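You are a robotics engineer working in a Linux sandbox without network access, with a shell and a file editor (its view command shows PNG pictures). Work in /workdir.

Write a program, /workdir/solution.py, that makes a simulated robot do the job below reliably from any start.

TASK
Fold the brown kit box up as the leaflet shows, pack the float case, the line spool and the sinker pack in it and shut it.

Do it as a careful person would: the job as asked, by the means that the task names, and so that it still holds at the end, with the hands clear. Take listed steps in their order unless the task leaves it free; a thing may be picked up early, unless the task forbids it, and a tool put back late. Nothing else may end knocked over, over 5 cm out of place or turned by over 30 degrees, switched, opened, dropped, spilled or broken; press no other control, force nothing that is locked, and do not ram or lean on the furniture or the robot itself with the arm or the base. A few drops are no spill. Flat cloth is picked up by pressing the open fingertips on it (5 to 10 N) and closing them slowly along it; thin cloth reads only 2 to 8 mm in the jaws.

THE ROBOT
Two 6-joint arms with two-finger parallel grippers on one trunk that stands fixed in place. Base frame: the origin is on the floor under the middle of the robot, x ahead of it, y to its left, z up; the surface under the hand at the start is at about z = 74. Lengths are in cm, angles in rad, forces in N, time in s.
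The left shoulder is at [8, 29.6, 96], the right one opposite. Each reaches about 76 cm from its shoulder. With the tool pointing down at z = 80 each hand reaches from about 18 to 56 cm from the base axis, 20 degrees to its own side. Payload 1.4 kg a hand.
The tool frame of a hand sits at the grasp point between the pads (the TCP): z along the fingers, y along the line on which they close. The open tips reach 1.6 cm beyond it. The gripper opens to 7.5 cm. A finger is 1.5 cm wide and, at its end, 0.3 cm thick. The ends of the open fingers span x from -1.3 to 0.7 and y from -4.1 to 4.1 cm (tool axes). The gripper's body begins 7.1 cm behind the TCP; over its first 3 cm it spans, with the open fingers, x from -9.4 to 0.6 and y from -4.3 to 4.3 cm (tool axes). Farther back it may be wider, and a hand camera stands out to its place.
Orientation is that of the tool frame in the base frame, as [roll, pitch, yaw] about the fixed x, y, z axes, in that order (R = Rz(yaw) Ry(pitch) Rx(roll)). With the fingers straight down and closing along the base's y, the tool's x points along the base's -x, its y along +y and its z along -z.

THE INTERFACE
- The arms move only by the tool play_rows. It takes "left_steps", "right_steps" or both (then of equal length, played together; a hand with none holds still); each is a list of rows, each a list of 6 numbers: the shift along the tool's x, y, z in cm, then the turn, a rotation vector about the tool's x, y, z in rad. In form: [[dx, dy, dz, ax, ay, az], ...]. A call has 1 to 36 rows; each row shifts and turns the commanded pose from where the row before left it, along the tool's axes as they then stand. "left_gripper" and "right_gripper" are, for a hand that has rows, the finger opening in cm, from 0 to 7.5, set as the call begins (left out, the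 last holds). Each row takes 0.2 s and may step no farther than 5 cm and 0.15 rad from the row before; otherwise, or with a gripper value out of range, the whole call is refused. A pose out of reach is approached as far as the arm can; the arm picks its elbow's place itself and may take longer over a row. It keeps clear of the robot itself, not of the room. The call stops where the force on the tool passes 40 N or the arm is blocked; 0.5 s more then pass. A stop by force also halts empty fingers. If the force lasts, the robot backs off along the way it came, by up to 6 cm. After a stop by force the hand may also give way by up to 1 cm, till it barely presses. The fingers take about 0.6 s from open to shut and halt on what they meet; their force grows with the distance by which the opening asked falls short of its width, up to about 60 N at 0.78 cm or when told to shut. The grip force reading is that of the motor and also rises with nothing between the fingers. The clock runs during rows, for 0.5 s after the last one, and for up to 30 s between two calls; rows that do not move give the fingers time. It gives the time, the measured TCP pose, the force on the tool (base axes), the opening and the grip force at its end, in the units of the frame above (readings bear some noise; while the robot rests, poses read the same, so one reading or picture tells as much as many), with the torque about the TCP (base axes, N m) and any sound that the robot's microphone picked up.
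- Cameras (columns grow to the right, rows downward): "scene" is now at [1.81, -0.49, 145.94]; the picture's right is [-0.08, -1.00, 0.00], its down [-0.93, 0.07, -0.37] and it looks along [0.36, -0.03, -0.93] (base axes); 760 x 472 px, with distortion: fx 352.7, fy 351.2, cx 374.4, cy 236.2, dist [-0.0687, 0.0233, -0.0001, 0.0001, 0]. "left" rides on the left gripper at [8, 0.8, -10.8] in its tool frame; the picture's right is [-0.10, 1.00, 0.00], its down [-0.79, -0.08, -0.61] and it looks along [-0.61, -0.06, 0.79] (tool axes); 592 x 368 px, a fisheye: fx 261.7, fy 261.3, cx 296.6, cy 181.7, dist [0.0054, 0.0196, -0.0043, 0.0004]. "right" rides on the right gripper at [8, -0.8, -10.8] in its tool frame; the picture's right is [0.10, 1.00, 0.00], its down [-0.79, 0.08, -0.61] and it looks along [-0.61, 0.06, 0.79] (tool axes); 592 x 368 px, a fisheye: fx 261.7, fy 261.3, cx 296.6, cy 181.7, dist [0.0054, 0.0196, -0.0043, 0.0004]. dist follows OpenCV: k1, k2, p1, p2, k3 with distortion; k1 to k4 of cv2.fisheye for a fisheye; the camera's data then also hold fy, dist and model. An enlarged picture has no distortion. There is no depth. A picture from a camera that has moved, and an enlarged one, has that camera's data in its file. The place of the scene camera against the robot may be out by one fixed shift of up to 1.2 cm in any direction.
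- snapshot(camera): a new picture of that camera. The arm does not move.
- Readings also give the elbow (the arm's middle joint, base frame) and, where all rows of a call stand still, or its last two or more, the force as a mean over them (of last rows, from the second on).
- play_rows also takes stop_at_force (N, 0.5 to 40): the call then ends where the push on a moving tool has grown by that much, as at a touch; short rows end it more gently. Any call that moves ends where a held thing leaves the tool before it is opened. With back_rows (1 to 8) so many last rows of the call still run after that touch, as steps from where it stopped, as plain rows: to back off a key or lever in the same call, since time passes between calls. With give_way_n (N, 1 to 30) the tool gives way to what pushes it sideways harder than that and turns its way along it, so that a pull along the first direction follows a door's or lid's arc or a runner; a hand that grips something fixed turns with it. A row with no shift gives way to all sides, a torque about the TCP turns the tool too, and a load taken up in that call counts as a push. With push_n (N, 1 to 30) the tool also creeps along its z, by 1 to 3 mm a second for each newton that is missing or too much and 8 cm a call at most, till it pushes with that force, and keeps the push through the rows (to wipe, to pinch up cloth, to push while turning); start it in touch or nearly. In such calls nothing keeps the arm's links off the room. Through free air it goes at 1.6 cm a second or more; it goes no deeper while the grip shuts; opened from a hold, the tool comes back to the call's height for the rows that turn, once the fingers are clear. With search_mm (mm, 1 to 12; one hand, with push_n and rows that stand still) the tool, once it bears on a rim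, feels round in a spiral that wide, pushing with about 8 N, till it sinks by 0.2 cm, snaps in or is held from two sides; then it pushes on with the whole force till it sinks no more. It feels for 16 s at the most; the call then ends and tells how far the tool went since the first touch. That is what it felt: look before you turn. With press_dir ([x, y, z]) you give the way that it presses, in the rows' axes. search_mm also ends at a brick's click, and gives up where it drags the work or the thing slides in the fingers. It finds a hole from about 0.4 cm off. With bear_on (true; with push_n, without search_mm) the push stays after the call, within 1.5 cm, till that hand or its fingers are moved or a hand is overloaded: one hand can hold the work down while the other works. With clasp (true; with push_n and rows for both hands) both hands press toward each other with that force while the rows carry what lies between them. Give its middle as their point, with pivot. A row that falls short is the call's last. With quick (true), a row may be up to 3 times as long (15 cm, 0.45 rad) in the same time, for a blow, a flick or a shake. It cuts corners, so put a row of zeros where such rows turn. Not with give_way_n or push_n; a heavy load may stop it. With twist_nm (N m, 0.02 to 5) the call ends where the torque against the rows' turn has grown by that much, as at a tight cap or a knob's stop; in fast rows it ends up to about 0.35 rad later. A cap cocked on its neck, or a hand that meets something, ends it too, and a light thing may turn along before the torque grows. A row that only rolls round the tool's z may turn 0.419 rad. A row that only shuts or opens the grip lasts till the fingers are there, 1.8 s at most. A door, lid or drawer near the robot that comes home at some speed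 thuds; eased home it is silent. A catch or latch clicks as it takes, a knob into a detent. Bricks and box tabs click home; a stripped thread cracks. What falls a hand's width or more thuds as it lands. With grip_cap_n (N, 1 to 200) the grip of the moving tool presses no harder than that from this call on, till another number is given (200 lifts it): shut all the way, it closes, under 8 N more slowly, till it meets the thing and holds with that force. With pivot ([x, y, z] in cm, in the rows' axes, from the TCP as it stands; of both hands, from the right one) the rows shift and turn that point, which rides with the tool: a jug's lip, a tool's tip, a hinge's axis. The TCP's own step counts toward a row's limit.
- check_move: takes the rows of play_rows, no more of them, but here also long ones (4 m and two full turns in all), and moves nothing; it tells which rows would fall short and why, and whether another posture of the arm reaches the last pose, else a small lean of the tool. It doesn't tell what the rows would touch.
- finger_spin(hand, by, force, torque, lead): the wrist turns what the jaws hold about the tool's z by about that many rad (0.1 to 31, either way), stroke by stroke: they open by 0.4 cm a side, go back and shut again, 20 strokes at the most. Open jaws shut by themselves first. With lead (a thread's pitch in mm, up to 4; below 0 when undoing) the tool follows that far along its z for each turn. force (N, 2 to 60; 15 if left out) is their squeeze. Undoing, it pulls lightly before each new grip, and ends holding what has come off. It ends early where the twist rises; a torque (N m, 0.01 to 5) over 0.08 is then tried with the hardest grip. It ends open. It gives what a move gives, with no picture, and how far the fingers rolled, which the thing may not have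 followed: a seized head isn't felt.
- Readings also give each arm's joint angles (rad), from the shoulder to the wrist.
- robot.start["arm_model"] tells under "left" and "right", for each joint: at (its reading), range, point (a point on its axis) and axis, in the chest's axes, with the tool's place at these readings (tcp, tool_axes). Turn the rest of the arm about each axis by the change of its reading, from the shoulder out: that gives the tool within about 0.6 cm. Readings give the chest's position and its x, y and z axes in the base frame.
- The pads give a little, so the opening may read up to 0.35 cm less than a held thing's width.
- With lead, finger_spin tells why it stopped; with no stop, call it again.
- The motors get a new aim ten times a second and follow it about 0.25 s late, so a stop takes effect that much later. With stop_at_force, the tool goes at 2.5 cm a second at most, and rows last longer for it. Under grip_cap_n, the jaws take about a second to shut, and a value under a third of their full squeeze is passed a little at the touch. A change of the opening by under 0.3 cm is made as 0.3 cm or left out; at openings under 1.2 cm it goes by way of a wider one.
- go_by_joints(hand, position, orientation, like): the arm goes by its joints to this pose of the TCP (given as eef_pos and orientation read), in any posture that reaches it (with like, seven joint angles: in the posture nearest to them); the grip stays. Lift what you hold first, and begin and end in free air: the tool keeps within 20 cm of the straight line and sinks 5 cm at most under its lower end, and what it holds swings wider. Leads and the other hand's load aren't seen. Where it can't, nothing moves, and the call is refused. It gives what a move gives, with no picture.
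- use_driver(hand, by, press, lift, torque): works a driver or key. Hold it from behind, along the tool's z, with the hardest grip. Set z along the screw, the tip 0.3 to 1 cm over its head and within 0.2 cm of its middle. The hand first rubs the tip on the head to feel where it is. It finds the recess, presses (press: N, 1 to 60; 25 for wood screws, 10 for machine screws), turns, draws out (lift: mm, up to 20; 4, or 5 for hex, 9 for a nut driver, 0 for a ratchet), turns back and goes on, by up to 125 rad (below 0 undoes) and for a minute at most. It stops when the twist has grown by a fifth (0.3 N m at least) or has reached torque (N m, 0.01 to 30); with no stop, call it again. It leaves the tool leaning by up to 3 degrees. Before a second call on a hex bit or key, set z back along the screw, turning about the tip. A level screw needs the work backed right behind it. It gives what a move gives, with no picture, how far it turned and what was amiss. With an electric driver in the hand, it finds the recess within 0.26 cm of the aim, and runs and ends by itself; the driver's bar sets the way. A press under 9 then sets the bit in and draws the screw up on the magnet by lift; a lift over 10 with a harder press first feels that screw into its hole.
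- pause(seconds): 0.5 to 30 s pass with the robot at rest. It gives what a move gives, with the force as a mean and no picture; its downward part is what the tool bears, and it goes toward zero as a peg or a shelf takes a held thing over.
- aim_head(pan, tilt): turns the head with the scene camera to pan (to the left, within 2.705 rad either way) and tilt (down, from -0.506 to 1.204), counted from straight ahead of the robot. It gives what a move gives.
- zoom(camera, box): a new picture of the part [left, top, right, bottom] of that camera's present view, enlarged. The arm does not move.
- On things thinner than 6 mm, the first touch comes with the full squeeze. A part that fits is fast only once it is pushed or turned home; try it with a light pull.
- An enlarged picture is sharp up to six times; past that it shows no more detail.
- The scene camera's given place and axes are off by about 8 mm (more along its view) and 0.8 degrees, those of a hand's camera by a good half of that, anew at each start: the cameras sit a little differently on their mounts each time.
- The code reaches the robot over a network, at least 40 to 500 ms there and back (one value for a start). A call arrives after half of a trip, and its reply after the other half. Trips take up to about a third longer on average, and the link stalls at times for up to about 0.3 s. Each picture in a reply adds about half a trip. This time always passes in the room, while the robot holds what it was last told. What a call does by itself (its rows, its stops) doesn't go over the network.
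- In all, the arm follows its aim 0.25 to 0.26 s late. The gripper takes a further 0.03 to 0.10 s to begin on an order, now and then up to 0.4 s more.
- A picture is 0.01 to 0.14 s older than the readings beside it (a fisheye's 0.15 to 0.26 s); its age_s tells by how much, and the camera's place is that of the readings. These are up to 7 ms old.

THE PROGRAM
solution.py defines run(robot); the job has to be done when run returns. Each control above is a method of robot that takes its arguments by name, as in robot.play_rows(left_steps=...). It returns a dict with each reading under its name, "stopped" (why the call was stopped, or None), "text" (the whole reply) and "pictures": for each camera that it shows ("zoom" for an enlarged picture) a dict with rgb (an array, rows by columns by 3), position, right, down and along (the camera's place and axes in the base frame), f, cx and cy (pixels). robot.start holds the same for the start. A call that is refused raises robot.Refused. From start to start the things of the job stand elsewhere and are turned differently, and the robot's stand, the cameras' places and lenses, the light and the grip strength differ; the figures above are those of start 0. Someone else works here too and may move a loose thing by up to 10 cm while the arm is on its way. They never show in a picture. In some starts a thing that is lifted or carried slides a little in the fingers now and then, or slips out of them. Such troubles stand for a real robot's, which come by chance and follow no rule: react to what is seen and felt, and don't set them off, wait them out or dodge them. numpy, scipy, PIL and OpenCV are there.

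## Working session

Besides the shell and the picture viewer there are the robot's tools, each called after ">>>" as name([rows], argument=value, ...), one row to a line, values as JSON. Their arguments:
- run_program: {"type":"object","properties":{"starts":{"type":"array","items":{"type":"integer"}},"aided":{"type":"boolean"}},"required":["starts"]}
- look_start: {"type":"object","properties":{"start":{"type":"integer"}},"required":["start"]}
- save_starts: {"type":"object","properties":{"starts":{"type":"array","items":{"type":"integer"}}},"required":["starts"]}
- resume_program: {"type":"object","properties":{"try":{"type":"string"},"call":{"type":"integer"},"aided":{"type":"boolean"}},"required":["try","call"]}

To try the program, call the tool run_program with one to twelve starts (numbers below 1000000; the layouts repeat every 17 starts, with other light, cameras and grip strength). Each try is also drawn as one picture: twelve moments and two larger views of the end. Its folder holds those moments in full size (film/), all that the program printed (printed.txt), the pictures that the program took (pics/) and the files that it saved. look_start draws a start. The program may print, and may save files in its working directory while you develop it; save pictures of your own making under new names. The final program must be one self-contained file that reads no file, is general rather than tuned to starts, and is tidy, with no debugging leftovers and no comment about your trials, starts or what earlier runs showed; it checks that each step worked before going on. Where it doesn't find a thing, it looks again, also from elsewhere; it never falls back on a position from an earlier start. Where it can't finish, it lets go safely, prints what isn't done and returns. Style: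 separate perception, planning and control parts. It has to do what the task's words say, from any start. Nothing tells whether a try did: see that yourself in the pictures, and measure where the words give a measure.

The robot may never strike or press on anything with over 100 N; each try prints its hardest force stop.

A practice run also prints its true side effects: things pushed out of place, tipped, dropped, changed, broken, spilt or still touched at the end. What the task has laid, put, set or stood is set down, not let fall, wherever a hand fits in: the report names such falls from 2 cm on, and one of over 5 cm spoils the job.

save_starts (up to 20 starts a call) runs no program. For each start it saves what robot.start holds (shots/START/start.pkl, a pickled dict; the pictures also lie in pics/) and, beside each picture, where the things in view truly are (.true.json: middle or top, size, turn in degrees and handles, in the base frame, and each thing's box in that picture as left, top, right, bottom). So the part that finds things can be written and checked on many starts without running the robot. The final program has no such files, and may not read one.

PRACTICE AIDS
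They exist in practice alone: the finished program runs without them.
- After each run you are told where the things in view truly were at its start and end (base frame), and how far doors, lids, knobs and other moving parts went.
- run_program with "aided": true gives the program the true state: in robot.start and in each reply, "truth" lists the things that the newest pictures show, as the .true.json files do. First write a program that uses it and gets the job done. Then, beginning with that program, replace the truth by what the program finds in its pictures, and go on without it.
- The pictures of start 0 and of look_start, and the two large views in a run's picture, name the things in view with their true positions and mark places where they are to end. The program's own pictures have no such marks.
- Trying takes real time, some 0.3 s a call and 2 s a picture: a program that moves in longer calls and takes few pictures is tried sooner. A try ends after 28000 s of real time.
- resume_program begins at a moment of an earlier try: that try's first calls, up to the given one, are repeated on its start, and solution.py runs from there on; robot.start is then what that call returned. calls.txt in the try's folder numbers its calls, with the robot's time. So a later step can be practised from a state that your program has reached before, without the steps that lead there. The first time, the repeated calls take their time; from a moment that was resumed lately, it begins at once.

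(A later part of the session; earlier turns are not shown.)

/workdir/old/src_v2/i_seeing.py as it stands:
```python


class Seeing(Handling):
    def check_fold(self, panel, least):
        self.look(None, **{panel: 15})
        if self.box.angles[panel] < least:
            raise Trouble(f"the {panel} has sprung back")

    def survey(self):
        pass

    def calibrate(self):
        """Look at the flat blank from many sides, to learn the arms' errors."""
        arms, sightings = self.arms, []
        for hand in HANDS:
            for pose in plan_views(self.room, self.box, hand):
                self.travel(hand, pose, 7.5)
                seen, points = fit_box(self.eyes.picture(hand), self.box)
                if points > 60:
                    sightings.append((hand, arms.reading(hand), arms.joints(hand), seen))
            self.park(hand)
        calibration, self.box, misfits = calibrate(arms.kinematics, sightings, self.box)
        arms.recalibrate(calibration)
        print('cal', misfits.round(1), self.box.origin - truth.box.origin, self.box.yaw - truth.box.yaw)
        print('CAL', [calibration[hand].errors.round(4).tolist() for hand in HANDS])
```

```bash
cd /workdir && ls && wc -l src/*.py && ls dev && cat dev/b.sh
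```

```text
dev
old
pics
runs
shots
solution.py
src
start0
tmp
   103 src/a_geom.py
   129 src/b_box.py
   366 src/c_vision.py
   120 src/d_kin.py
   827 src/e_plan.py
   114 src/f_arm.py
    32 src/g_eyes.py
   221 src/h_job.py
   131 src/i_seeing.py
   380 src/j_steps.py
    28 src/k_run.py
  2451 total
addcal.py
b.sh
brief.sh
data.py
dbg.py
e1.py
e2.py
e3.py
e4.py
e5.py
e6.py
e7.py
e8.py
e9.py
ed.py
fake.py
kin0.py
last.sh
lib0.py
mont.py
off.py
pic.py
start0.py
t1.py
t10.py
t11.py
t12.py
t13.py
t14.py
t15.py
t16.py
t17.py
t18.py
t19.py
t2.py
t20.py
t21.py
t22.py
t23.py
t24.py
t25.py
t26.py
t27.py
t28.py
t29.py
t3.py
t30.py
t31.py
t32.py
t33.py
t34.py
t35.py
t36.py
t37.py
t38.py
t39.py
t4.py
t40.py
t41.py
t42.py
t43.py
t44.py
t45.py
t46.py
t47.py
t48.py
t5.py
t6.py
t7.py
t8.py
t9.py
tops.pkl
tr.sh
util.py
vis0.py
x1.py
x10.py
x11.py
x12.py
x13.py
x14.py
x2.py
x3.py
x4.py
x5.py
x6.py
x7.py
x8.py
x9.py
#!/bin/bash
# b.sh [experiment|-] [run call]
cd /workdir
python3 - "$2" "$3" > tmp/state.py <<'P'
import sys,pickle,glob
if sys.argv[1]:
    d=glob.glob('runs/'+sys.argv[1]+'*')[0]; n=int(sys.argv[2])
    print('STATE =',repr((n,pickle.load(open(d+'/states.pkl','rb'))[n])))
else: print('STATE = None')
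P
X="$1"; [ -z "$X" -o "$X" = "-" ] && X=/dev/null
cat src/[a-z]_*.py tmp/state.py dev/dbg.py "$X" > solution.py; python3 -c "import ast;ast.parse(open('solution.py').read())"
```

```bash
cd /workdir && cat src/j_steps.py src/k_run.py
```

```text
# ======================================================================================
# Control: the steps of the job
# ======================================================================================

class Job(Seeing):

    def locked(self):
        """Whether both tabs of the inner wall have been heard to click."""
        return self.arms.clicks >= 2

    def recover(self, trouble):
        """Let go, find the things again, and put them elsewhere if the hands did not get at them."""
        self.let_go()
        if self.box is not NO_BOX:
            self.look_anew()
            self.watch_items()
        if isinstance(trouble, NoWay):
            if self.locked():
                self.leave_box()
            else:
                self.clear_space()
                if self.box.angles["front ear-"] > 60:
                    self.set_down()

    # ---- handles

    def raise_lid(self):
        """Hold the base down and lift the lid by the flap's cut edge, till it stays clear of the table."""
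        for _ in range(8):
            push = plan_push(self.room, self.box)
            if not push:
                break
            self.push_blank(*push)
        press, lift = plan_lid_lift(self.room, self.box)
        arms, hand = self.arms, lift.fork.hand
        self.hold_down(press)
        self.approach(hand, lambda box: lift.pose(box, 0, 1, 4), lift.OPENING)
        box = self.box

        def lifting(angle, along, across, beyond=0.0):
            force = lift.bent(box, angle).place("lid")[1] @ vec(0, -along, across)
            return arms.pushing(hand, lift.pose(box, angle, beyond), force, lift.on_tool)

        def on_edge():
            return np.linalg.norm(box.local(arms.tip(hand, lift.on_tool))[1:] - (13.26, 0)) > 17.75

        for down in (7, 9, 11, 13):
            arms.follow(hand, [lift.pose(box, 0, 1, height) for height in TOUCH_DOWN]
                        + [lifting(0, 0, -force, 1) for force in np.linspace(0, down, 4)])
            arms.go(hand, lifting(0, down / 3, -down, -0.4), rows=5)
            arms.go(hand, lifting(0, 9, 1 - down), rows=5)
            if on_edge():
                arms.go(hand, lifting(0, 8, 0), rows=2)
                arms.follow(hand, [lifting(angle, 7, angle / 7) for angle in (0.5, 1, 2, 3, 5, 7, 9)])
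                if on_edge():
                    break
            arms.go(hand, shifted(arms.pose(hand), 4 * UP))
        else:
            raise Trouble("the fingertip does not catch the flap's edge")
        arms.follow(hand, [lifting(angle, 7, 1.5) for angle in np.linspace(11, lift.TOP, 17)])
        arms.follow(hand, [lifting(angle, 3.5, 0) for angle in np.linspace(lift.TOP, lift.LET_GO + 2, 8)]
                    + [lift.pose(box, lift.LET_GO, 1.5), lift.pose(box, lift.LET_GO, 1.5, 4)])
        self.box = box.folded({"lid": 13})
        self.let_up()
        self.look(hand)
        if self.box.angles["back"] + self.box.angles["lid"] < LEAST_LIFT:
            raise Trouble("the lid has not come up")

    def hold_flap(self):
        """The flap is the box's handle till the ears are in."""
        hand = lid_hand(self.box)
        if hand not in self.grips:
            if self.box.angles["back"] + self.box.angles["lid"] < LEAST_LIFT:
                self.raise_lid()
            self.take(*plan_handle(self.room, self.box))
        return self.grips[hand]

    def hold_front(self):
        """The double front wall is the box's handle from then on."""
        hand = other(lid_hand(self.box))
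        if hand not in self.grips:
            self.take(plan_front_handle(self.room, self.box), 0)
        return self.grips[hand]

    # ---- folding

    def fold_side_wall(self, side):
        handle, panel = self.hold_flap(), SIDE[side]
        place, grip, steep, up, down = plan_side_wall(self.room, self.box.folded(CARRIED), handle, side)
        self.bring(place)
        self.bring(place.rolled(side, up))
        self.take(grip, steep)
        self.crease(place.rolled(side, (up + down) / 2).folded({panel: 85}), place.rolled(side, down).folded({panel: overfold(panel)}))
        self.release(grip.hand)
        self.bring(place.folded({panel: 83}))
        self.check_fold(panel, 70)

    def roll_in(self, grip, steep):
        """Fold an ear or a wing by rolling the hand that pinches it."""
        self.take(grip, steep)
        box, over = self.box, overfold(grip.panel)
        self.crease(box.folded({grip.panel: 0.6 * over - 2}), box.folded({grip.panel: over}))

    def fold_front_ear(self, ear):
        place, grip, steep = plan_rolling_in(self.room, self.box.folded(LOWERED), self.hold_flap(), ear)
        self.bring(place)
        self.roll_in(grip, steep)
        self.release(grip.hand)

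    def set_down(self):
        handle = self.hold_flap()
        place = plan_rest_place(self.room, self.box.folded(LOWERED), handle)
        self.bring(place)
        self.carry(place.folded({"lid": 8, "flap": 32}))
        self.release(handle.hand)
        self.box = self.box.folded({"lid": 12, "flap": 20})
        self.look(handle.hand)

    def fold_back_ear(self, ear):
        """The hand keeps hold of the ear."""
        hand = lid_hand(self.box)
        if hand in self.grips:
            self.release(hand)
        press, ways = plan_back_ears(self.room, self.box, self.press)
        if not self.press:
            self.hold_down(press)
        self.roll_in(*ways[ear])

    def raise_front(self):
        """One hand tips the box by a back ear, so that the other gets hold of the front's free edge and folds it up."""
        hand = lid_hand(self.box)
        if hand not in self.grips:
            self.take(*plan_ear_handle(self.room, self.box))
        if self.press:
            self.let_up()
        clamp, grip, _ = plan_front(self.room, self.box)
        flat = self.box
        self.travel(grip.hand, backed(grip.steep(flat.pitched(PITCH), 20), 6), grip.opening(20))
        self.carry(flat.pitched(PITCH))
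        self.take(grip, 20)
        self.carry(flat.folded(FRONT_HELD))
        self.release(hand)
        self.clamp(clamp)
        self.crease(self.box.folded(FRONT_LET_GO), self.box.folded(FRONT_UP))
        self.release(grip.hand)
        self.box = self.box.folded({"front": 51, "top": 2, "inner": 2})
        self.check_fold("front", 35)

    def roll_over(self):
        """Roll the wall top and the inner wall over the ears, and end with the jaws astride the double wall."""
        clamp, _, way = plan_front(self.room, self.box, self.press)
        arms, hand, fork = self.arms, way.fork.hand, way.fork
        if not self.press:
            self.clamp(clamp)
        self.approach(hand, lambda box: way.pose(box, 0, 3), way.OPENING)
        box = self.box
        self.box = box.folded({"front": 53, "top": 53, "inner": 41})
        arms.follow(hand, [way.pose(box, 0, off) for off in (3, 2, 1)]
                    + [arms.pushing(hand, way.pose(box, stage), way.force(box, stage), way.on_tool) for stage in np.linspace(0, 4, 33)])
        arms.wait(3)
        for tilt, height, opening in ((30, 3.6, 4.2), (20, 3.0, 3.8), (10, 2.3, 3.4), (0, 1.2, 3.2)):
            arms.go(hand, arms.pushing(hand, way.astride(box, tilt, height, opening), box.way(0, 2, -7)), rows=3, grip=opening)
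        self.seat_tabs(way)
        self.box = box.folded(FRONT_DONE)
        handle = Grip(hand, "front", 0, -fork.lean, -fork.facing, 3.0)
        arms.hold_still(hand, 1, grip=2.9, grip_cap_n=200)
        arms.go(hand, handle.pose(self.box), rows=3)
        arms.hold_still(hand, 1, grip=0)
        self.grips[hand] = handle
        self.let_up()

    def seat_tabs(self, way):
        """Squeeze the inner wall up to the front wall, so that its tabs come over their slots, and press it down till they click."""
        arms, hand, box = self.arms, way.fork.hand, self.box

        def press(pose, *forces):
            for force in forces:
                if not self.locked():
                    arms.go(hand, arms.pushing(hand, pose, -force * UP), rows=3)
            arms.go(hand, arms.pose(hand), rows=2)

        for _ in range(16):
            arms.go(hand, way.astride(box, 0, 1.4, 1.0), rows=3, grip=2.2, grip_cap_n=200)
            arms.hold_still(hand, 1, grip=0)
            if arms.opening(hand) < 1.1 and not self.locked():
                arms.hold_still(hand, 1, grip=0, grip_cap_n=10)
                press(shifted(arms.pose(hand), -0.3 * UP), 10, 15)
                if not self.locked():
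                    arms.follow(hand, [way.astride(box, tilt, 3.2, way.GAP) for tilt in (0, way.TILT)], way.GAP, grip_cap_n=200)
                    press(way.astride(box, way.TILT, 2.6, way.GAP), 12, 20, 27)
            if self.locked():
                return
        raise Trouble("the tabs have not clicked")

    def fold_by_flap(self, over, let_go, rest, pull=0):
        place, grip, steep = plan_flap_grip(self.room, self.box, self.hold_front(), (over, let_go))
        self.bring(place)
        self.take(grip, steep)
        self.crease(self.box.folded(let_go), self.box.folded(over), pull)
        self.release(grip.hand)
        self.box = self.box.folded(rest)
        self.look(grip.hand, back=12, lid=12)

    def raise_back_wall(self):
        self.fold_by_flap(BACK_UP, BACK_LET_GO, BACK_REST, pull=9)
        if self.box.angles["back"] < 12:
            raise Trouble("the back wall has not come up")

    def fold_wing(self, wing):
        place, grip, steep = plan_rolling_in(self.room, self.box, self.hold_front(), wing)
        self.bring(place)
        self.roll_in(grip, steep)
        self.release(grip.hand)
        self.check_fold(wing, 80)

    def fold_flap(self):
        lid = {name: self.box.angles[name] for name in ("back", "lid")}
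        self.fold_by_flap(FLAP_OVER, {**lid, "flap": 72}, {**lid, "flap": 66})
        self.check_fold("flap", 45)

    def leave_box(self):
        handle = self.hold_front()
        self.bring(plan_last_place(self.room, self.box, handle))
        self.release(handle.hand, 3.0)
        self.look(handle.hand)

    # ---- packing

    def reach_for(self, name, lay):
        """Bring a hand over an item and make sure that it still lies there; returns the Pick and the turn at its goal."""
        room, unseen = self.room, None
        if name not in room.items:
            self.locate(name)
        for _ in range(5):
            item = room.items[name]
            pick, turned = plan_item(room, self.box, item, lay)
            self.park(other(pick.hand))
            self.travel(pick.hand, pick.pose(item, 7), 7.5)
            if not self.look_at_item(name, pick.hand) and not (unseen and unseen.matches(item)):
                unseen = item
                self.park(pick.hand)
                self.locate(name)
            elif room.items[name].matches(item):
                return pick, turned
        raise Trouble(f"the {name} does not stay in its place")

    def move_item(self, name, lay):
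        """Pick an item up and set it down at its goal, which `lay(box, turned)` gives."""
        pick, turned = self.reach_for(name, lay)
        arms, room, hand, item = self.arms, self.room, pick.hand, self.room.items[name]
        arms.follow(hand, [pick.pose(item, height) for height in (7, 5, 3, 1.5, 0.6, 0, 0)])
        arms.hold_still(hand, 1, grip=0, grip_cap_n=25)
        self.check_item(hand, item)
        self.cargo, room.loads[hand] = (pick, item), pick.load(room.items.pop(name))
        arms.follow(hand, [pick.pose(item, height) for height in (0.5, 1.5, 3, 4)])
        self.check_item(hand, item)
        high = 7 if self.inside(lay(self.box, turned)) else 4
        self.approach(hand, lambda box: pick.pose(lay(box, turned), high), None)
        self.check_item(hand, item)
        self.lay_item(pick, lay(self.box, turned), high)
        if not self.look_at_item(name, hand):
            self.park(hand)
            self.watch_items()

    def clear_space(self):
        """Set aside the items that lie where the box is to be folded."""
        for name, spot in plan_clearing(self.room, self.box).items():
            self.move_item(name, lambda box, turned: Item(name, *spot, turned))

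    def pack(self, name):
        room = self.room
        self.watch_items()
        if name not in room.items:
            self.locate(name)
        if not self.inside(room.items[name]):
            self.move_item(name, functools.partial(in_box, name, plan_slot(room, self.box, name, self.packed)))
        if not self.inside(room.items[name]):
            raise Trouble(f"the {name} is not in the box")
        item = room.items.pop(name)
        self.packed[name] = (*self.box.local(item.centre)[:2], item.yaw - self.box.yaw)

    # ---- shutting

    def shut(self):
        way = plan_shutting(self.room, self.box)
        self.approach(way.pusher.hand, lambda box: way.raising(way.pusher, box, way.overhang(box)), way.AJAR)
        self.approach(way.tucker.hand, lambda box: way.backing(way.tucker, box, 2.5), 0)
        self.sweep_lid(way)
        self.tuck_flap(way)
        self.press_lid(way)

    def pushing_lid(self, way, lid, backing=0.0):
        """The pusher's aim with the lid at this angle, while it backs the box with a force."""
        force = 2.6 * self.box.folded({"back": 90, "lid": lid}).place("lid")[1][:, 2] + self.box.way(0, -backing, 0)
        return self.arms.pushing(way.pusher.hand, way.pushing(way.pusher, self.box, lid), force, way.on_pusher)

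    def sweep_lid(self, way):
        """Push the back wall up against the other hand, spread the jaws onto the lid, and turn it down till the wings are in."""
        arms, box, pusher, tucker = self.arms, self.box, way.pusher, way.tucker

        def backing(force):
            return arms.pushing(tucker.hand, way.backing(tucker, box), box.way(0, force, 0), way.on_tucker)

        def raising(off, opening, force):
            return arms.pushing(pusher.hand, way.raising(pusher, box, off, opening), box.way(0, -force, 0), pusher.on_tool(opening / 2))

        arms.go(tucker.hand, backing(0), rows=4)
        arms.go(pusher.hand, raising(7, way.AJAR, 0), step=1.5)
        shares = np.r_[np.linspace(0, 1, 15), 1]
        arms.play({pusher.hand: [raising(7 - 7 * share, way.AJAR, 7 * share) for share in shares],
                   tucker.hand: [backing(7 * share) for share in shares]})
        if box.local(arms.tip(pusher.hand))[1] - box.local(arms.tip(tucker.hand))[1] > 17.8:
            raise Trouble("the back wall does not come up")
        for opening in (3, 4.5, 6, 7.5):
            arms.go(pusher.hand, raising(0, opening, 7), grip=opening)
        arms.follow(pusher.hand, [self.pushing_lid(way, lid, 5.5) for lid in np.linspace(way.SPREAD, way.RAISED, 18)])
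        arms.play({pusher.hand: [self.pushing_lid(way, way.RAISED, force) for force in (4, 2, 0, 0)],
                   tucker.hand: [backing(force) for force in (5, 3, 1, 0)]})
        self.box = box.folded({"back": 90, "lid": way.RAISED + 2})
        self.look(tucker.hand, back=1)
        if self.box.angles["lid"] < way.RAISED - 10:
            raise Trouble("the wings have not gone in")

    def tuck_flap(self, way):
        """Push the flap in past the front wall, and lower the lid till the flap is caught behind that wall."""
        arms, box, pusher, tucker = self.arms, self.box, way.pusher, way.tucker
        bent, tucked = box.folded({"flap": way.TUCKED["flap"]}), box.folded(way.TUCKED)

        def tucking(state, force):
            return arms.pushing(tucker.hand, way.tucking(tucker, state), force * state.place("flap")[1][:, 2], way.on_tucker)

        arms.follow(tucker.hand, [way.backing(tucker, box, 2.5), way.tucking(tucker, box, 2), way.tucking(tucker, box, 0.5)])
        shares = np.linspace(0, 1, 9)[1:]
        arms.play({pusher.hand: [self.pushing_lid(way, way.RAISED, 3.5 * share) for share in shares],
                   tucker.hand: [tucking(box.toward(bent, share), 3.5 * share) for share in shares]})
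        arms.play({pusher.hand: [self.pushing_lid(way, way.RAISED + (80 - way.RAISED) * share, 3.5) for share in shares],
                   tucker.hand: [tucking(bent.toward(tucked, share), 3.5) for share in shares]})
        arms.go(pusher.hand, self.pushing_lid(way, 85, 3.5), rows=3)
        arms.play({pusher.hand: [self.pushing_lid(way, 85, force) for force in (3, 2, 1, 0)],
                   tucker.hand: [tucking(tucked, force) for force in (2, 1, 0)] + [shifted(way.tucking(tucker, tucked, 2), UP)]})
        self.box = box.folded({"lid": 86, "flap": 90})

    def press_lid(self, way):
        arms, box, tucker = self.arms, self.box, way.tucker
        arms.follow(tucker.hand, [shifted(arms.aim[tucker.hand], 4 * UP), way.pressing(tucker, box, 4)])
        self.look(tucker.hand, back=1, flap=15)
        if self.box.angles["lid"] < 78:
            raise Trouble("the flap has not gone in")
        arms.go(tucker.hand, way.pressing(tucker, box, 0), rows=5)
        arms.go(tucker.hand, arms.pushing(tucker.hand, way.pressing(tucker, box, 0), -7 * UP), rows=4)
        self.withdraw(way.pusher.hand, box.way(0, 3, 6))
        arms.wait(8)
        arms.follow(tucker.hand, [way.pressing(tucker, box, height) for height in (0, 1, 3, 6)])
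        arms.wait(3)
        self.box = box.folded({"lid": 90})
        self.look(tucker.hand, back=3)
        if self.box.angles["back"] + self.box.angles["lid"] < 175:
            raise Trouble("the lid does not stay shut")

    def steps(self):
        """(what, how) pairs, in their order."""
        def each(words, method, *things):
            return [(words.format(thing), functools.partial(method, thing)) for thing in things]

        return [("find the things", self.survey),
                ("make room for folding", self.clear_space),
                *each("fold side wall {:+}", self.fold_side_wall, 1, -1),
                *each("fold {}", self.fold_front_ear, "front ear+", "front ear-"),
                ("set the box down", self.set_down),
                *each("fold {}", self.fold_back_ear, "back ear+", "back ear-"),
                ("fold the front wall", self.raise_front),
                ("lock the inner wall", self.roll_over),
                ("fold the back wall", self.raise_back_wall),
                *each("fold {}", self.fold_wing, "wing+", "wing-"),
                ("fold the flap", self.fold_flap),
                ("put the box ready for packing", self.leave_box),
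                *each("pack the {}", self.pack, *Item.SIZES),
                ("shut the lid", self.shut)]


def attempt(job, step, tries=4):
    """Do a step; after a failure let go of the box, find the things again and try it a little differently."""
    last = None
    for failures in range(tries):
        job.room.whim = 0.5 * failures
        try:
            if last:
                job.recover(last)
            return step()
        except (Trouble, job.arms.robot.Refused) as trouble:
            print(f"trouble: {trouble}")
            last = trouble
    raise Trouble("it failed too often")


def run(robot):
    job = Job(robot)
    steps = job.steps()
    try:
        while steps:
            attempt(job, steps[0][1])
            del steps[0]
    except Trouble:
        print("not done:", "; ".join(what for what, _ in steps))
    finally:
        job.let_go()
```

```bash
cd /workdir && cat src/f_arm.py src/h_job.py src/i_seeing.py
```

```text
# ======================================================================================
# Control: the arms
# ======================================================================================

class Stopped(Trouble):
    """A move ended early or fell short."""


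class Arms:
    """Turns true tool poses into rows, and readings into true tool poses."""

    LAG = np.radians([0.12, 0.38, 0.18, 0.26, 0.25, 0.2])      # by which friction holds each joint back

    def __init__(self, robot):
        self.robot, self.reply = robot, robot.start
        self.models = {hand: Kinematics(robot.start, hand) for hand in HANDS}
        self.kinematics, self.calibration = dict(self.models), {hand: Calibration(self.models[hand]) for hand in HANDS}
        self.aim, self.sent, self.heading, self.laden, self.clicks = {}, {}, {}, {}, 0
        for hand in HANDS:
            self.restart(hand)

    def restart(self, hand):
        self.aim[hand], self.sent[hand], self.heading[hand] = self.pose(hand), self.reading(hand), np.zeros(6)

    def realign(self, hand):
        """In free air the tool stands where it is commanded to; take a mismatch as an error in what was sent."""
        (p, R), (q, Q) = self.pose(hand), self.aim[hand]
        if np.linalg.norm(p - q) > 0.3 or np.linalg.norm(rotvec(R @ Q.T)) > 0.02:
            self.sent[hand] = self.sent[hand][0] + p - q, R @ Q.T @ self.sent[hand][1]

    def recalibrate(self, calibration):
        self.calibration = calibration
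        for hand in HANDS:
            self.aim[hand], self.kinematics[hand] = self.pose(hand), calibration[hand].arm

    def reading(self, hand):
        return (np.array(self.reply[hand + "_eef_pos"], float),
                Rotation.from_euler("xyz", self.reply[hand + "_orientation"]).as_matrix())

    def joints(self, hand):
        return np.array(self.reply[hand + "_joint angles"])[Kinematics.JOINTS]

    def pose(self, hand):
        return self.calibration[hand].true(self.reading(hand), self.joints(hand))

    def tip(self, hand, on_tool=(0.0, 0.0, 1.6)):
        p, R = self.pose(hand)
        return p + R @ on_tool

    def force(self, hand):
        return np.array(self.reply[hand + "_ft_force"], float)

    def opening(self, hand):
        return self.reply[hand + "_gripper_width"]

    def squeeze(self, hand):
        return self.reply[hand + "_finger_force"]

    def rows(self, hand, poses):
        kinematics, rows = self.kinematics[hand], []
        last = kinematics.solve(self.aim[hand])[0]
        for pose in poses:
            q = kinematics.solve(pose)[0]
            self.heading[hand] = np.clip(self.heading[hand] + (q - last) / 0.004, -1, 1)
            p, R = self.sent[hand]
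            goal = self.calibration[hand].read(pose, q, self.LAG * self.heading[hand])
            shift, spin = R.T @ (goal[0] - p), rotvec(R.T @ goal[1])
            shift, spin = (v * min(1.0, most / (np.linalg.norm(v) + 1e-9)) for v, most in ((shift, 4.95), (spin, 0.149)))
            rows.append([*map(float, shift), *map(float, spin)])
            self.aim[hand], self.sent[hand], last = pose, (p + R @ shift, R @ rot(spin)), q
        return rows

    def play(self, paths, grips=None, **options):
        """Take each hand through its poses, the hands in step; raises Stopped where an arm did not follow."""
        last, dense = {hand: self.aim[hand] for hand in paths}, {hand: [] for hand in paths}
        for poses in zip(*paths.values()):
            n = max(len(straight(last[hand], pose, 4.5, 0.125)) for hand, pose in zip(paths, poses))
            for hand, pose in zip(paths, poses):
                dense[hand] += straight(last[hand], pose, 4.5, 0.125, n)
                last[hand] = pose
        options.update({hand + "_gripper": float(np.clip(width, 0, 7.5)) for hand, width in (grips or {}).items()})
        while dense[hand]:
            steps = {hand + "_steps": self.rows(hand, poses[:36]) for hand, poses in dense.items()}
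            self.reply = self.robot.play_rows(**steps, **options)
            stopped, short = self.reply["stopped"], [hand for hand in paths for key in self.reply if key.startswith(hand + " hand out of reach")]
            self.clicks += self.reply["text"].count("click")
            resting = {hand: [self.aim[hand]] * 2 for hand in HANDS if hand not in paths}
            for hand in HANDS if stopped else short:
                self.restart(hand)
            brushed = re.search(r"row (\d+) \((\w+) hand\): the held thing left", stopped or "")
            if brushed and brushed[2] not in self.laden:
                if resting:
                    self.play(resting)
                return self.play({hand: poses[int(brushed[1]) - 1:] for hand, poses in dense.items()}, **options)
            if stopped or short:
                raise Stopped(stopped or f"{short[0]} hand out of reach")
            dense = {hand: poses[36:] for hand, poses in dense.items()}

    def follow(self, hand, poses, grip=None, **options):
        self.play({hand: poses}, None if grip is None else {hand: grip}, **options)

    def go(self, hand, pose, rows=1, step=3.0, **options):
        self.follow(hand, straight(self.aim[hand], pose, step, rows=rows), **options)

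    def hold_still(self, hand, rows=2, **options):
        self.follow(hand, [self.aim[hand]] * rows, **options)

    def wait(self, seconds):
        self.reply = self.robot.pause(seconds=seconds)

    def pushing(self, hand, pose, force, on_tool=(0.0, 0.0, 1.6)):
        return self.kinematics[hand].pushing(pose, force, pose[0] + pose[1] @ on_tool)


# ======================================================================================
# Control: handling the box
# ======================================================================================

TOUCH_DOWN = (4, 2.5, 1.5, 0.8, 0.4)      # the heights by which a fingertip comes down gently


class Handling:
    """The box as it is believed to stand, the hands' holds on it, and the moves that all steps share."""

    def __init__(self, robot):
        self.arms = Arms(robot)
        self.eyes = Eyes(self.arms)
        self.room = Room(self.arms.kinematics, Table(np.ones(MAP.shape, bool)))
        self.box, self.press, self.cargo, self.grips, self.packed = NO_BOX, None, None, self.arms.laden, {}

    # ---- free moves

    def beside(self, hand):
        """The stance of the other arm."""
        return self.room.stance(other(hand), self.arms.pose(other(hand)), self.arms.opening(other(hand)))

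    def travel(self, hand, pose, opening=None):
        arms = self.arms
        path = route(self.room, self.box, hand, arms.aim[hand], pose, arms.opening(hand) if opening is None else opening, self.beside(hand))
        arms.follow(hand, path + [pose], opening, **({} if opening is None else {"grip_cap_n": 200}))
        arms.realign(hand)

    def park(self, hand):
        if np.linalg.norm(self.arms.aim[hand][0] - PARKED[hand][0]) > 3:
            self.travel(hand, PARKED[hand])

    def withdraw(self, hand, by):
        """Shift a hand, as far as it reaches."""
        poses = straight(self.arms.aim[hand], shifted(self.arms.aim[hand], by), 1.5)
        poses = list(itertools.takewhile(lambda pose: self.room.within_reach(hand, pose), poses))
        if poses:
            self.arms.follow(hand, poses)

    def make_way(self, hand, moments):
        """Move a free hand aside if it is in the way at one of these (box, the other arm's stance) moments."""
        def in_the_way(pose):
            stance = self.room.stance(hand, pose, self.arms.opening(hand))
            stance.room *= 2
            return max(self.room.strain(box, stance, beside) for box, beside in moments) > 0.3

        if in_the_way(self.arms.aim[hand]):
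            aside = vec(0, 1 if hand == "left" else -1, 0)
            poses = (shifted(self.arms.aim[hand], far * unit(way)) for far in (6, 12) for way in (UP, UP + aside, aside))
            self.travel(hand, next(itertools.filterfalse(in_the_way, poses), PARKED[hand]))

    def approach(self, hand, pose_at, opening, **doubts):
        """Go to a pose that depends on the box's place and look from there, till the box is where it was expected."""
        for _ in range(3):
            pose = pose_at(self.box)
            if other(hand) not in self.grips and not self.press:
                self.make_way(other(hand), [(self.box, self.room.stance(hand, pose, opening or 0))])
            self.travel(hand, pose, opening)
            self.look(hand, **doubts)
            if np.linalg.norm(pose_at(self.box)[0] - pose[0]) < 3:
                return
        raise Trouble("the box does not stay in its place")

    # ---- pinching

    def take(self, grip, steep):
        """Pinch a panel, coming `steep` degrees steeper than it stands; the panel turns up into the jaws."""
        arms, hand = self.arms, grip.hand
        self.approach(hand, lambda box: backed(grip.steep(box, steep), 4), grip.opening(steep))
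        arms.follow(hand, [backed(grip.steep(self.box, steep), back) for back in (4, 2.6, 1.3, 0, 0)])
        self.box = self.box.folded({grip.panel: self.box.angles[grip.panel] + steep})
        arms.go(hand, grip.pose(self.box), rows=4, grip=0, grip_cap_n=200)
        arms.hold_still(hand, 1, grip=0)
        self.grips[hand] = grip
        self.check_grips()

    def check_grips(self):
        for hand, grip in list(self.grips.items()):
            if not 0.1 < self.arms.opening(hand) < 1.2:
                del self.grips[hand]
                raise Trouble(f"the {hand} hand does not hold the {grip.panel}")

    def release(self, hand, opening=4.0):
        self.arms.hold_still(hand, 1, grip=opening, grip_cap_n=200)
        self.grips.pop(hand, None)
        self.withdraw(hand, -4.5 * self.arms.aim[hand][1][:, 2])

    def carry(self, *states, pulls=(0, 0), step=2.5, angle=0.09):
        """Take the box through the given states, with all hands that grip it.

        The hands pull the lid taut between them, with a force that runs through the values of `pulls`."""
        boxes = []
        for goal in states:
            last = (boxes or [self.box])[-1]
            between = [last.toward(goal, share) for share in (0, 0.5, 1)]
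            n = max(sum(len(straight(grip.pose(a), grip.pose(b), step, angle)) for a, b in zip(between, between[1:]))
                    for grip in self.grips.values())
            boxes += [last.toward(goal, i / n) for i in range(1, n + 1)]
        paths, shares = {}, np.linspace(0, 1, len(boxes) + 1)[1:]
        for hand, grip in self.grips.items():
            q, Q = grip.pose(self.box)
            p, R = (q, Q) if pulls[0] else self.arms.aim[hand]
            tensions = np.interp(shares, np.linspace(0, 1, len(pulls)), pulls) * (1 if grip.panel == "flap" else -1)
            paths[hand] = []
            for box, share, tension in zip(boxes, shares, tensions):
                t, T = grip.pose(box)
                pose = t + (p - q) * (1 - share), rot(rotvec(R @ Q.T) * (1 - share)) @ T
                paths[hand].append(self.arms.kinematics[hand].pushing(pose, box.place("lid")[1][:, 1] * tension, box.on_panel("lid", 0, 28.55)))
        try:
            self.arms.play(paths)
        finally:
            self.box = min([self.box] + boxes, key=lambda box: sum(apart(grip.pose(box), self.arms.pose(hand)) for hand, grip in self.grips.items()))
        self.box = boxes[-1]
        self.check_grips()

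    def bring(self, place):
        """Carry the box to a place with the one hand that grips it, the other hand making way."""
        (holder, grip), = self.grips.items()
        states = [self.box.toward(place, share) for share in (0.25, 0.5, 0.75, 1)]
        self.make_way(other(holder), [(state, self.room.holding(grip, state)) for state in states])
        self.carry(place)

    def crease(self, rest, over, pull=0):
        """Fold by way of `rest` to `over`, let the crease set, and come back."""
        self.carry(rest, over, pulls=(0, pull, pull, pull))
        self.arms.wait(7)
        self.carry(rest, pulls=(pull, 0))

    # ---- pinning

    def hold_down(self, press):
        """Pin the box to the table."""
        arms, hand, high = self.arms, press.hand, 3 if self.box.angles["side+"] < 20 else 7
        self.approach(hand, lambda box: press.pose(box, high), 0)
        arms.follow(hand, [press.pose(self.box, height) for height in (high, 3, 1.8, 0.9, 0.5)])
        self.press = press
        arms.go(hand, arms.pushing(hand, press.pose(self.box), -22 * UP, press.on_tool), rows=4)

    def clamp(self, grip):
        """Pin the box to the table by a side wall, which is held upright."""
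        self.take(grip, 0)
        self.press, self.box = self.grips.pop(grip.hand), self.box.folded({grip.panel: UPRIGHT})
        self.arms.go(grip.hand, self.arms.pushing(grip.hand, grip.pose(self.box), -20 * UP), rows=4)

    def let_up(self):
        press, self.press = self.press, None
        self.arms.follow(press.hand, [shifted(self.arms.pose(press.hand), 0.5 * UP)])
        if isinstance(press, Grip):
            self.release(press.hand)
        else:
            self.withdraw(press.hand, (4.5 if self.box.angles["side+"] < 20 else 7.5) * UP)

    def push_blank(self, push, place):
        """Push the flat blank to a place, with fingertips that slide on the table."""
        arms, hand, before = self.arms, push.fork.hand, self.box
        self.approach(hand, lambda box: push.pose(box, 1.5, 4), 0)
        box = self.box

        def sliding(pose, along):
            return arms.pushing(hand, pose, along - 4 * UP, push.on_tool)

        if np.linalg.norm(box.origin - before.origin) < 1.5:
            poses = [push.pose(box, off) for off in (1.5, 0.75)] + [push.pose(box.toward(place, share)) for share in np.linspace(0, 1, 16)]
            arms.follow(hand, [push.pose(box, 1.5, height) for height in (*TOUCH_DOWN, 0)] + [sliding(poses[0], 0)] * 2
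                        + [sliding(pose, 2 * unit(poses[-1][0] - poses[0][0])) for pose in poses[1:]] + [sliding(poses[-1], 0)])
            self.box = place
            arms.follow(hand, [push.pose(place, off, height) for off, height in ((0.3, 0), (1, 0.6), (1, 2.5), (1, 4))])
            self.look(hand)

    # ---- carrying items

    def check_item(self, hand, item):
        if abs(self.arms.opening(hand) - item.size[1]) > 0.8:
            self.cargo, self.room.loads[hand] = None, NO_LOAD
            raise Trouble(f"the {hand} hand does not hold the {item.name}")

    def lay_item(self, pick, goal, high):
        arms, hand = self.arms, pick.hand
        arms.follow(hand, [pick.pose(goal, height) for height in (*np.arange(high, 2, -1.5), 1.3, 0.5, 0, -0.3, -0.3)])
        self.check_item(hand, goal)
        if arms.pose(hand)[0][2] > pick.pose(goal)[0][2] + 2.3:
            arms.go(hand, pick.pose(goal, high))
            raise Trouble(f"the {goal.name} does not go down")
        arms.hold_still(hand, 2, grip=goal.size[1] + 0.8)
        self.cargo, self.room.loads[hand], self.room.items[goal.name] = None, NO_LOAD, goal
        arms.follow(hand, [pick.pose(goal, height) for height in (0.5, 1.5, 3, 5, 7.5)])

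    # ---- letting go

    def put_back(self):
        if self.cargo:
            pick, item = self.cargo
            self.check_item(pick.hand, item)
            self.travel(pick.hand, pick.pose(item, 4))
            self.lay_item(pick, item, 4)

    def let_go(self):
        """Set down what is held, and take both hands away."""
        for move in (self.put_back, self.lower, self.open_hands, *(functools.partial(self.park, hand) for hand in HANDS)):
            with contextlib.suppress(Trouble):
                move()

    def lower(self):
        for hand, grip in list(self.grips.items()):
            if not 0.1 < self.arms.opening(hand) < 1.2 or len(self.grips) > 1 and hand == list(self.grips)[-1]:
                self.release(hand)
                self.box = self.box.folded({grip.panel: 0.55 * self.box.angles[grip.panel]})
        if self.grips and self.box.R[2, 2] < cosd(4):
            self.bring(self.box.levelled())

    def open_hands(self):
        """A hand that pins the box down leaves last."""
        for hand in HANDS:
            if np.linalg.norm(self.arms.aim[hand][0] - PARKED[hand][0]) > 3 and not (self.press and self.press.hand == hand):
                opening = self.arms.opening(hand)
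                self.release(hand, max(4.5, opening) if opening > 0.1 else 0)
        if self.press:
            self.let_up()
        self.box = self.box.levelled()


# ======================================================================================
# Control: keeping track of the things
# ======================================================================================

class Seeing(Handling):
    """Looks, and corrects what is believed of the arms, the box and the items."""

    FLAT = [0.01] * len(CREASES)
    DOUBTS = {"back": 6, "lid": 8, "flap": 10, "side": 3, "front": 4, "top": 3, "inner": 3, "wing": 3, "front ear": 1, "back ear": 1}
    MISFIT = 14         # cm2 on which a picture may differ from the box
    LIKENESS = 0.63     # how well a picture has to fit an item; 0.2 less will do for a close look at its known place

    # ---- at the start

    def survey(self):
        for hand in HANDS:
            self.park(hand)
        for pan in (0.0, 0.15, -0.15):
            self.arms.reply = self.arms.robot.aim_head(pan=pan, tilt=1.03)
            if self.find_blank() and self.calibrate():
                self.room.table = Table(find_top(self.eyes.view("scene"), self.box.solids()))
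                return self.watch_items()
        raise Trouble("the flat blank is not found")

    def find_blank(self):
        view = self.eyes.view("scene")
        top = MAP.cover([MAP.points[find_top(view)]], view.eye)
        box = Evidence(view, top).place(Box.on_table(*MAP.points[top].mean(0)[:2], 0), range(-180, 180, 6), 40)
        box, _, count = fit_box([(view, 1.5, 1)], box, [3, 3, 0.01, 0.01, 0.01, 5] + self.FLAT, reach=2.5)
        if count > 120:
            self.box, self.room.table = box.levelled(), Table(find_top(view, box.solids()))
            self.watch_items()
        return count > 120

    def calibrate(self):
        """Look at the flat blank from many sides, to learn the errors of the arms and the cameras."""
        arms, eyes, sightings, free = self.arms, self.eyes, [], [4, 4, 4, 6, 6, 6] + self.FLAT
        arms.recalibrate({hand: Calibration(arms.models[hand]) for hand in HANDS})
        before = fit_box([(eyes.close_view(np.vstack(self.box.solids()), 8), 0.01, 0.01)], self.box, free)[0]
        for hand in HANDS:
            for pose in plan_views(self.room, self.box, hand):
                self.travel(hand, pose, 7.5)
                view = eyes.view(hand)
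                guess = Evidence(view, MAP.depth(~MAP.cover(self.box.solids(), view.eye)) < 7).place(self.box, range(-9, 10, 3), 7)
                seen, _, count = fit_box([(view, 0.01, 0.01)], guess, free)
                if count > 60:
                    sightings.append((hand, arms.reading(hand), arms.joints(hand), seen))
            self.park(hand)
        view = eyes.close_view(np.vstack(self.box.solids()), 8)
        after, _, count = fit_box([(view, 0.01, 0.01)], before, free)
        if count < 120 or np.linalg.norm(after.origin - before.origin) > 0.7:
            return False
        calibration, self.box, misfits = calibrate(arms.models, sightings, self.box)
        arms.recalibrate(calibration)
        eyes.correct_scene(view, fit_box([(view, 1.5, 1)], self.box, [0.001] * 6 + self.FLAT)[1][0])
        return all(sum(sighting[0] == hand and misfit < 5 for sighting, misfit in zip(sightings, misfits)) >= 4 for hand in HANDS)

    # ---- the box

    def look(self, hand=None, **doubts):
        """Fit the box to new pictures, among which that of `hand` counts most; `doubts` are those of creases, in degrees."""
        box, eyes = self.box if self.grips else self.box.levelled(), self.eyes
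        locked = ("front", "top", "inner", "side") if box.angles["inner"] > 95 else ()
        doubts = {name: 0.5 if name.rstrip("+-") in locked else doubts.get(name, self.DOUBTS[name.rstrip("+-")]) for name in CREASES}
        doubt = [*((1.5, 1.5, 1, 5, 5, 4) if self.grips else (1.5, 1.5, 0.03, 0.2, 0.2, 4)), *doubts.values()]
        views = [(eyes.close_view(np.vstack(box.solids()), 13), 0.1, 0.1)]
        views += [(eyes.view(camera), *((0.06, 0.15) if camera == hand else (0.25, 0.6)))
                  for camera in HANDS if not (self.press and self.press.hand == camera)]
        holds = [(grip, self.arms.pose(holder)) for holder, grip in self.grips.items()]
        self.box = follow_box(views, self.room.table.top, box, doubt, holds, self.MISFIT)
        for grip, pose in holds:
            grip.settle(self.box, pose)

    def look_anew(self):
        """Find the box again when little is known of how it stands."""
        self.look(**{name: 10 if "ear" in name else 25 for name in CREASES})

    def check_fold(self, panel, least):
        self.look(**{panel: 15})
        if self.box.angles[panel] < least:
            raise Trouble(f"the {panel} has sprung back")

    # ---- the items

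    def inside(self, item):
        return max(abs(self.box.local(item.centre)[:2])) < 8

    def vacant(self, name):
        """A test of where an item's middle can be: on the table, and clear of the other items."""
        items = [*self.room.items.values(), *(in_box(packed, slot[:2], self.box, slot[2]) for packed, slot in self.packed.items())]
        return lambda points: np.all([self.room.table.margin(points) > 1] + [item.distance(points) > 1.5 for item in items if item.name != name], 0)

    def note_item(self, view, score, item, least=LIKENESS):
        """Refine a likely find in `view(item)`, and keep it if the item is really there."""
        if score > least - 0.15:
            score, item = find_item(view(item), self.vacant(item.name), item.name, item.centre, 1.5, item.yaw + np.arange(-12, 13, 3), 7)
        if score > least:
            self.room.items[item.name] = item
        return score > least

    def watch_items(self):
        """See where the items lie that are not packed and not hidden."""
        view = self.eyes.view("scene")
        for name in Item.SIZES:
            if name not in self.packed:
                item, vacant = self.room.items.get(name), self.vacant(name)
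                if not item or not self.note_item(lambda _: view, *find_item(view, vacant, name, item.centre, 2, [item.yaw])):
                    self.note_item(lambda found: self.eyes.close_view(found.centre, 13), *search_item(view, vacant, name, self.room.table))

    def look_at_item(self, name, hand):
        """Look for an item round its known place with a hand's camera; tells whether it was seen."""
        known, view = self.room.items[name], self.eyes.view(hand)
        score, item = find_item(view, self.vacant(name), name, known.centre, 12, known.yaw + np.arange(0, 360, 15))
        return self.note_item(lambda _: view, score, item, self.LIKENESS - 0.2 * item.matches(known))

    def locate(self, name):
        """Find an item anew: with the scene camera, and failing that with the hands' cameras from several places."""
        self.room.items.pop(name, None)
        self.watch_items()
        for ahead, hand in itertools.product((0, 14, 22), HANDS):
            if name in self.room.items:
                return
            self.travel(hand, shifted(PARKED[hand], vec(ahead, -np.sign(PARKED[hand][0][1]) * ahead, 0)))
            view = self.eyes.view(hand)
            self.note_item(lambda _: view, *search_item(view, self.vacant(name), name, self.room.table))
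            self.park(hand)
            self.watch_items()
        if name not in self.room.items:
            raise Trouble(f"the {name} is not found")
```

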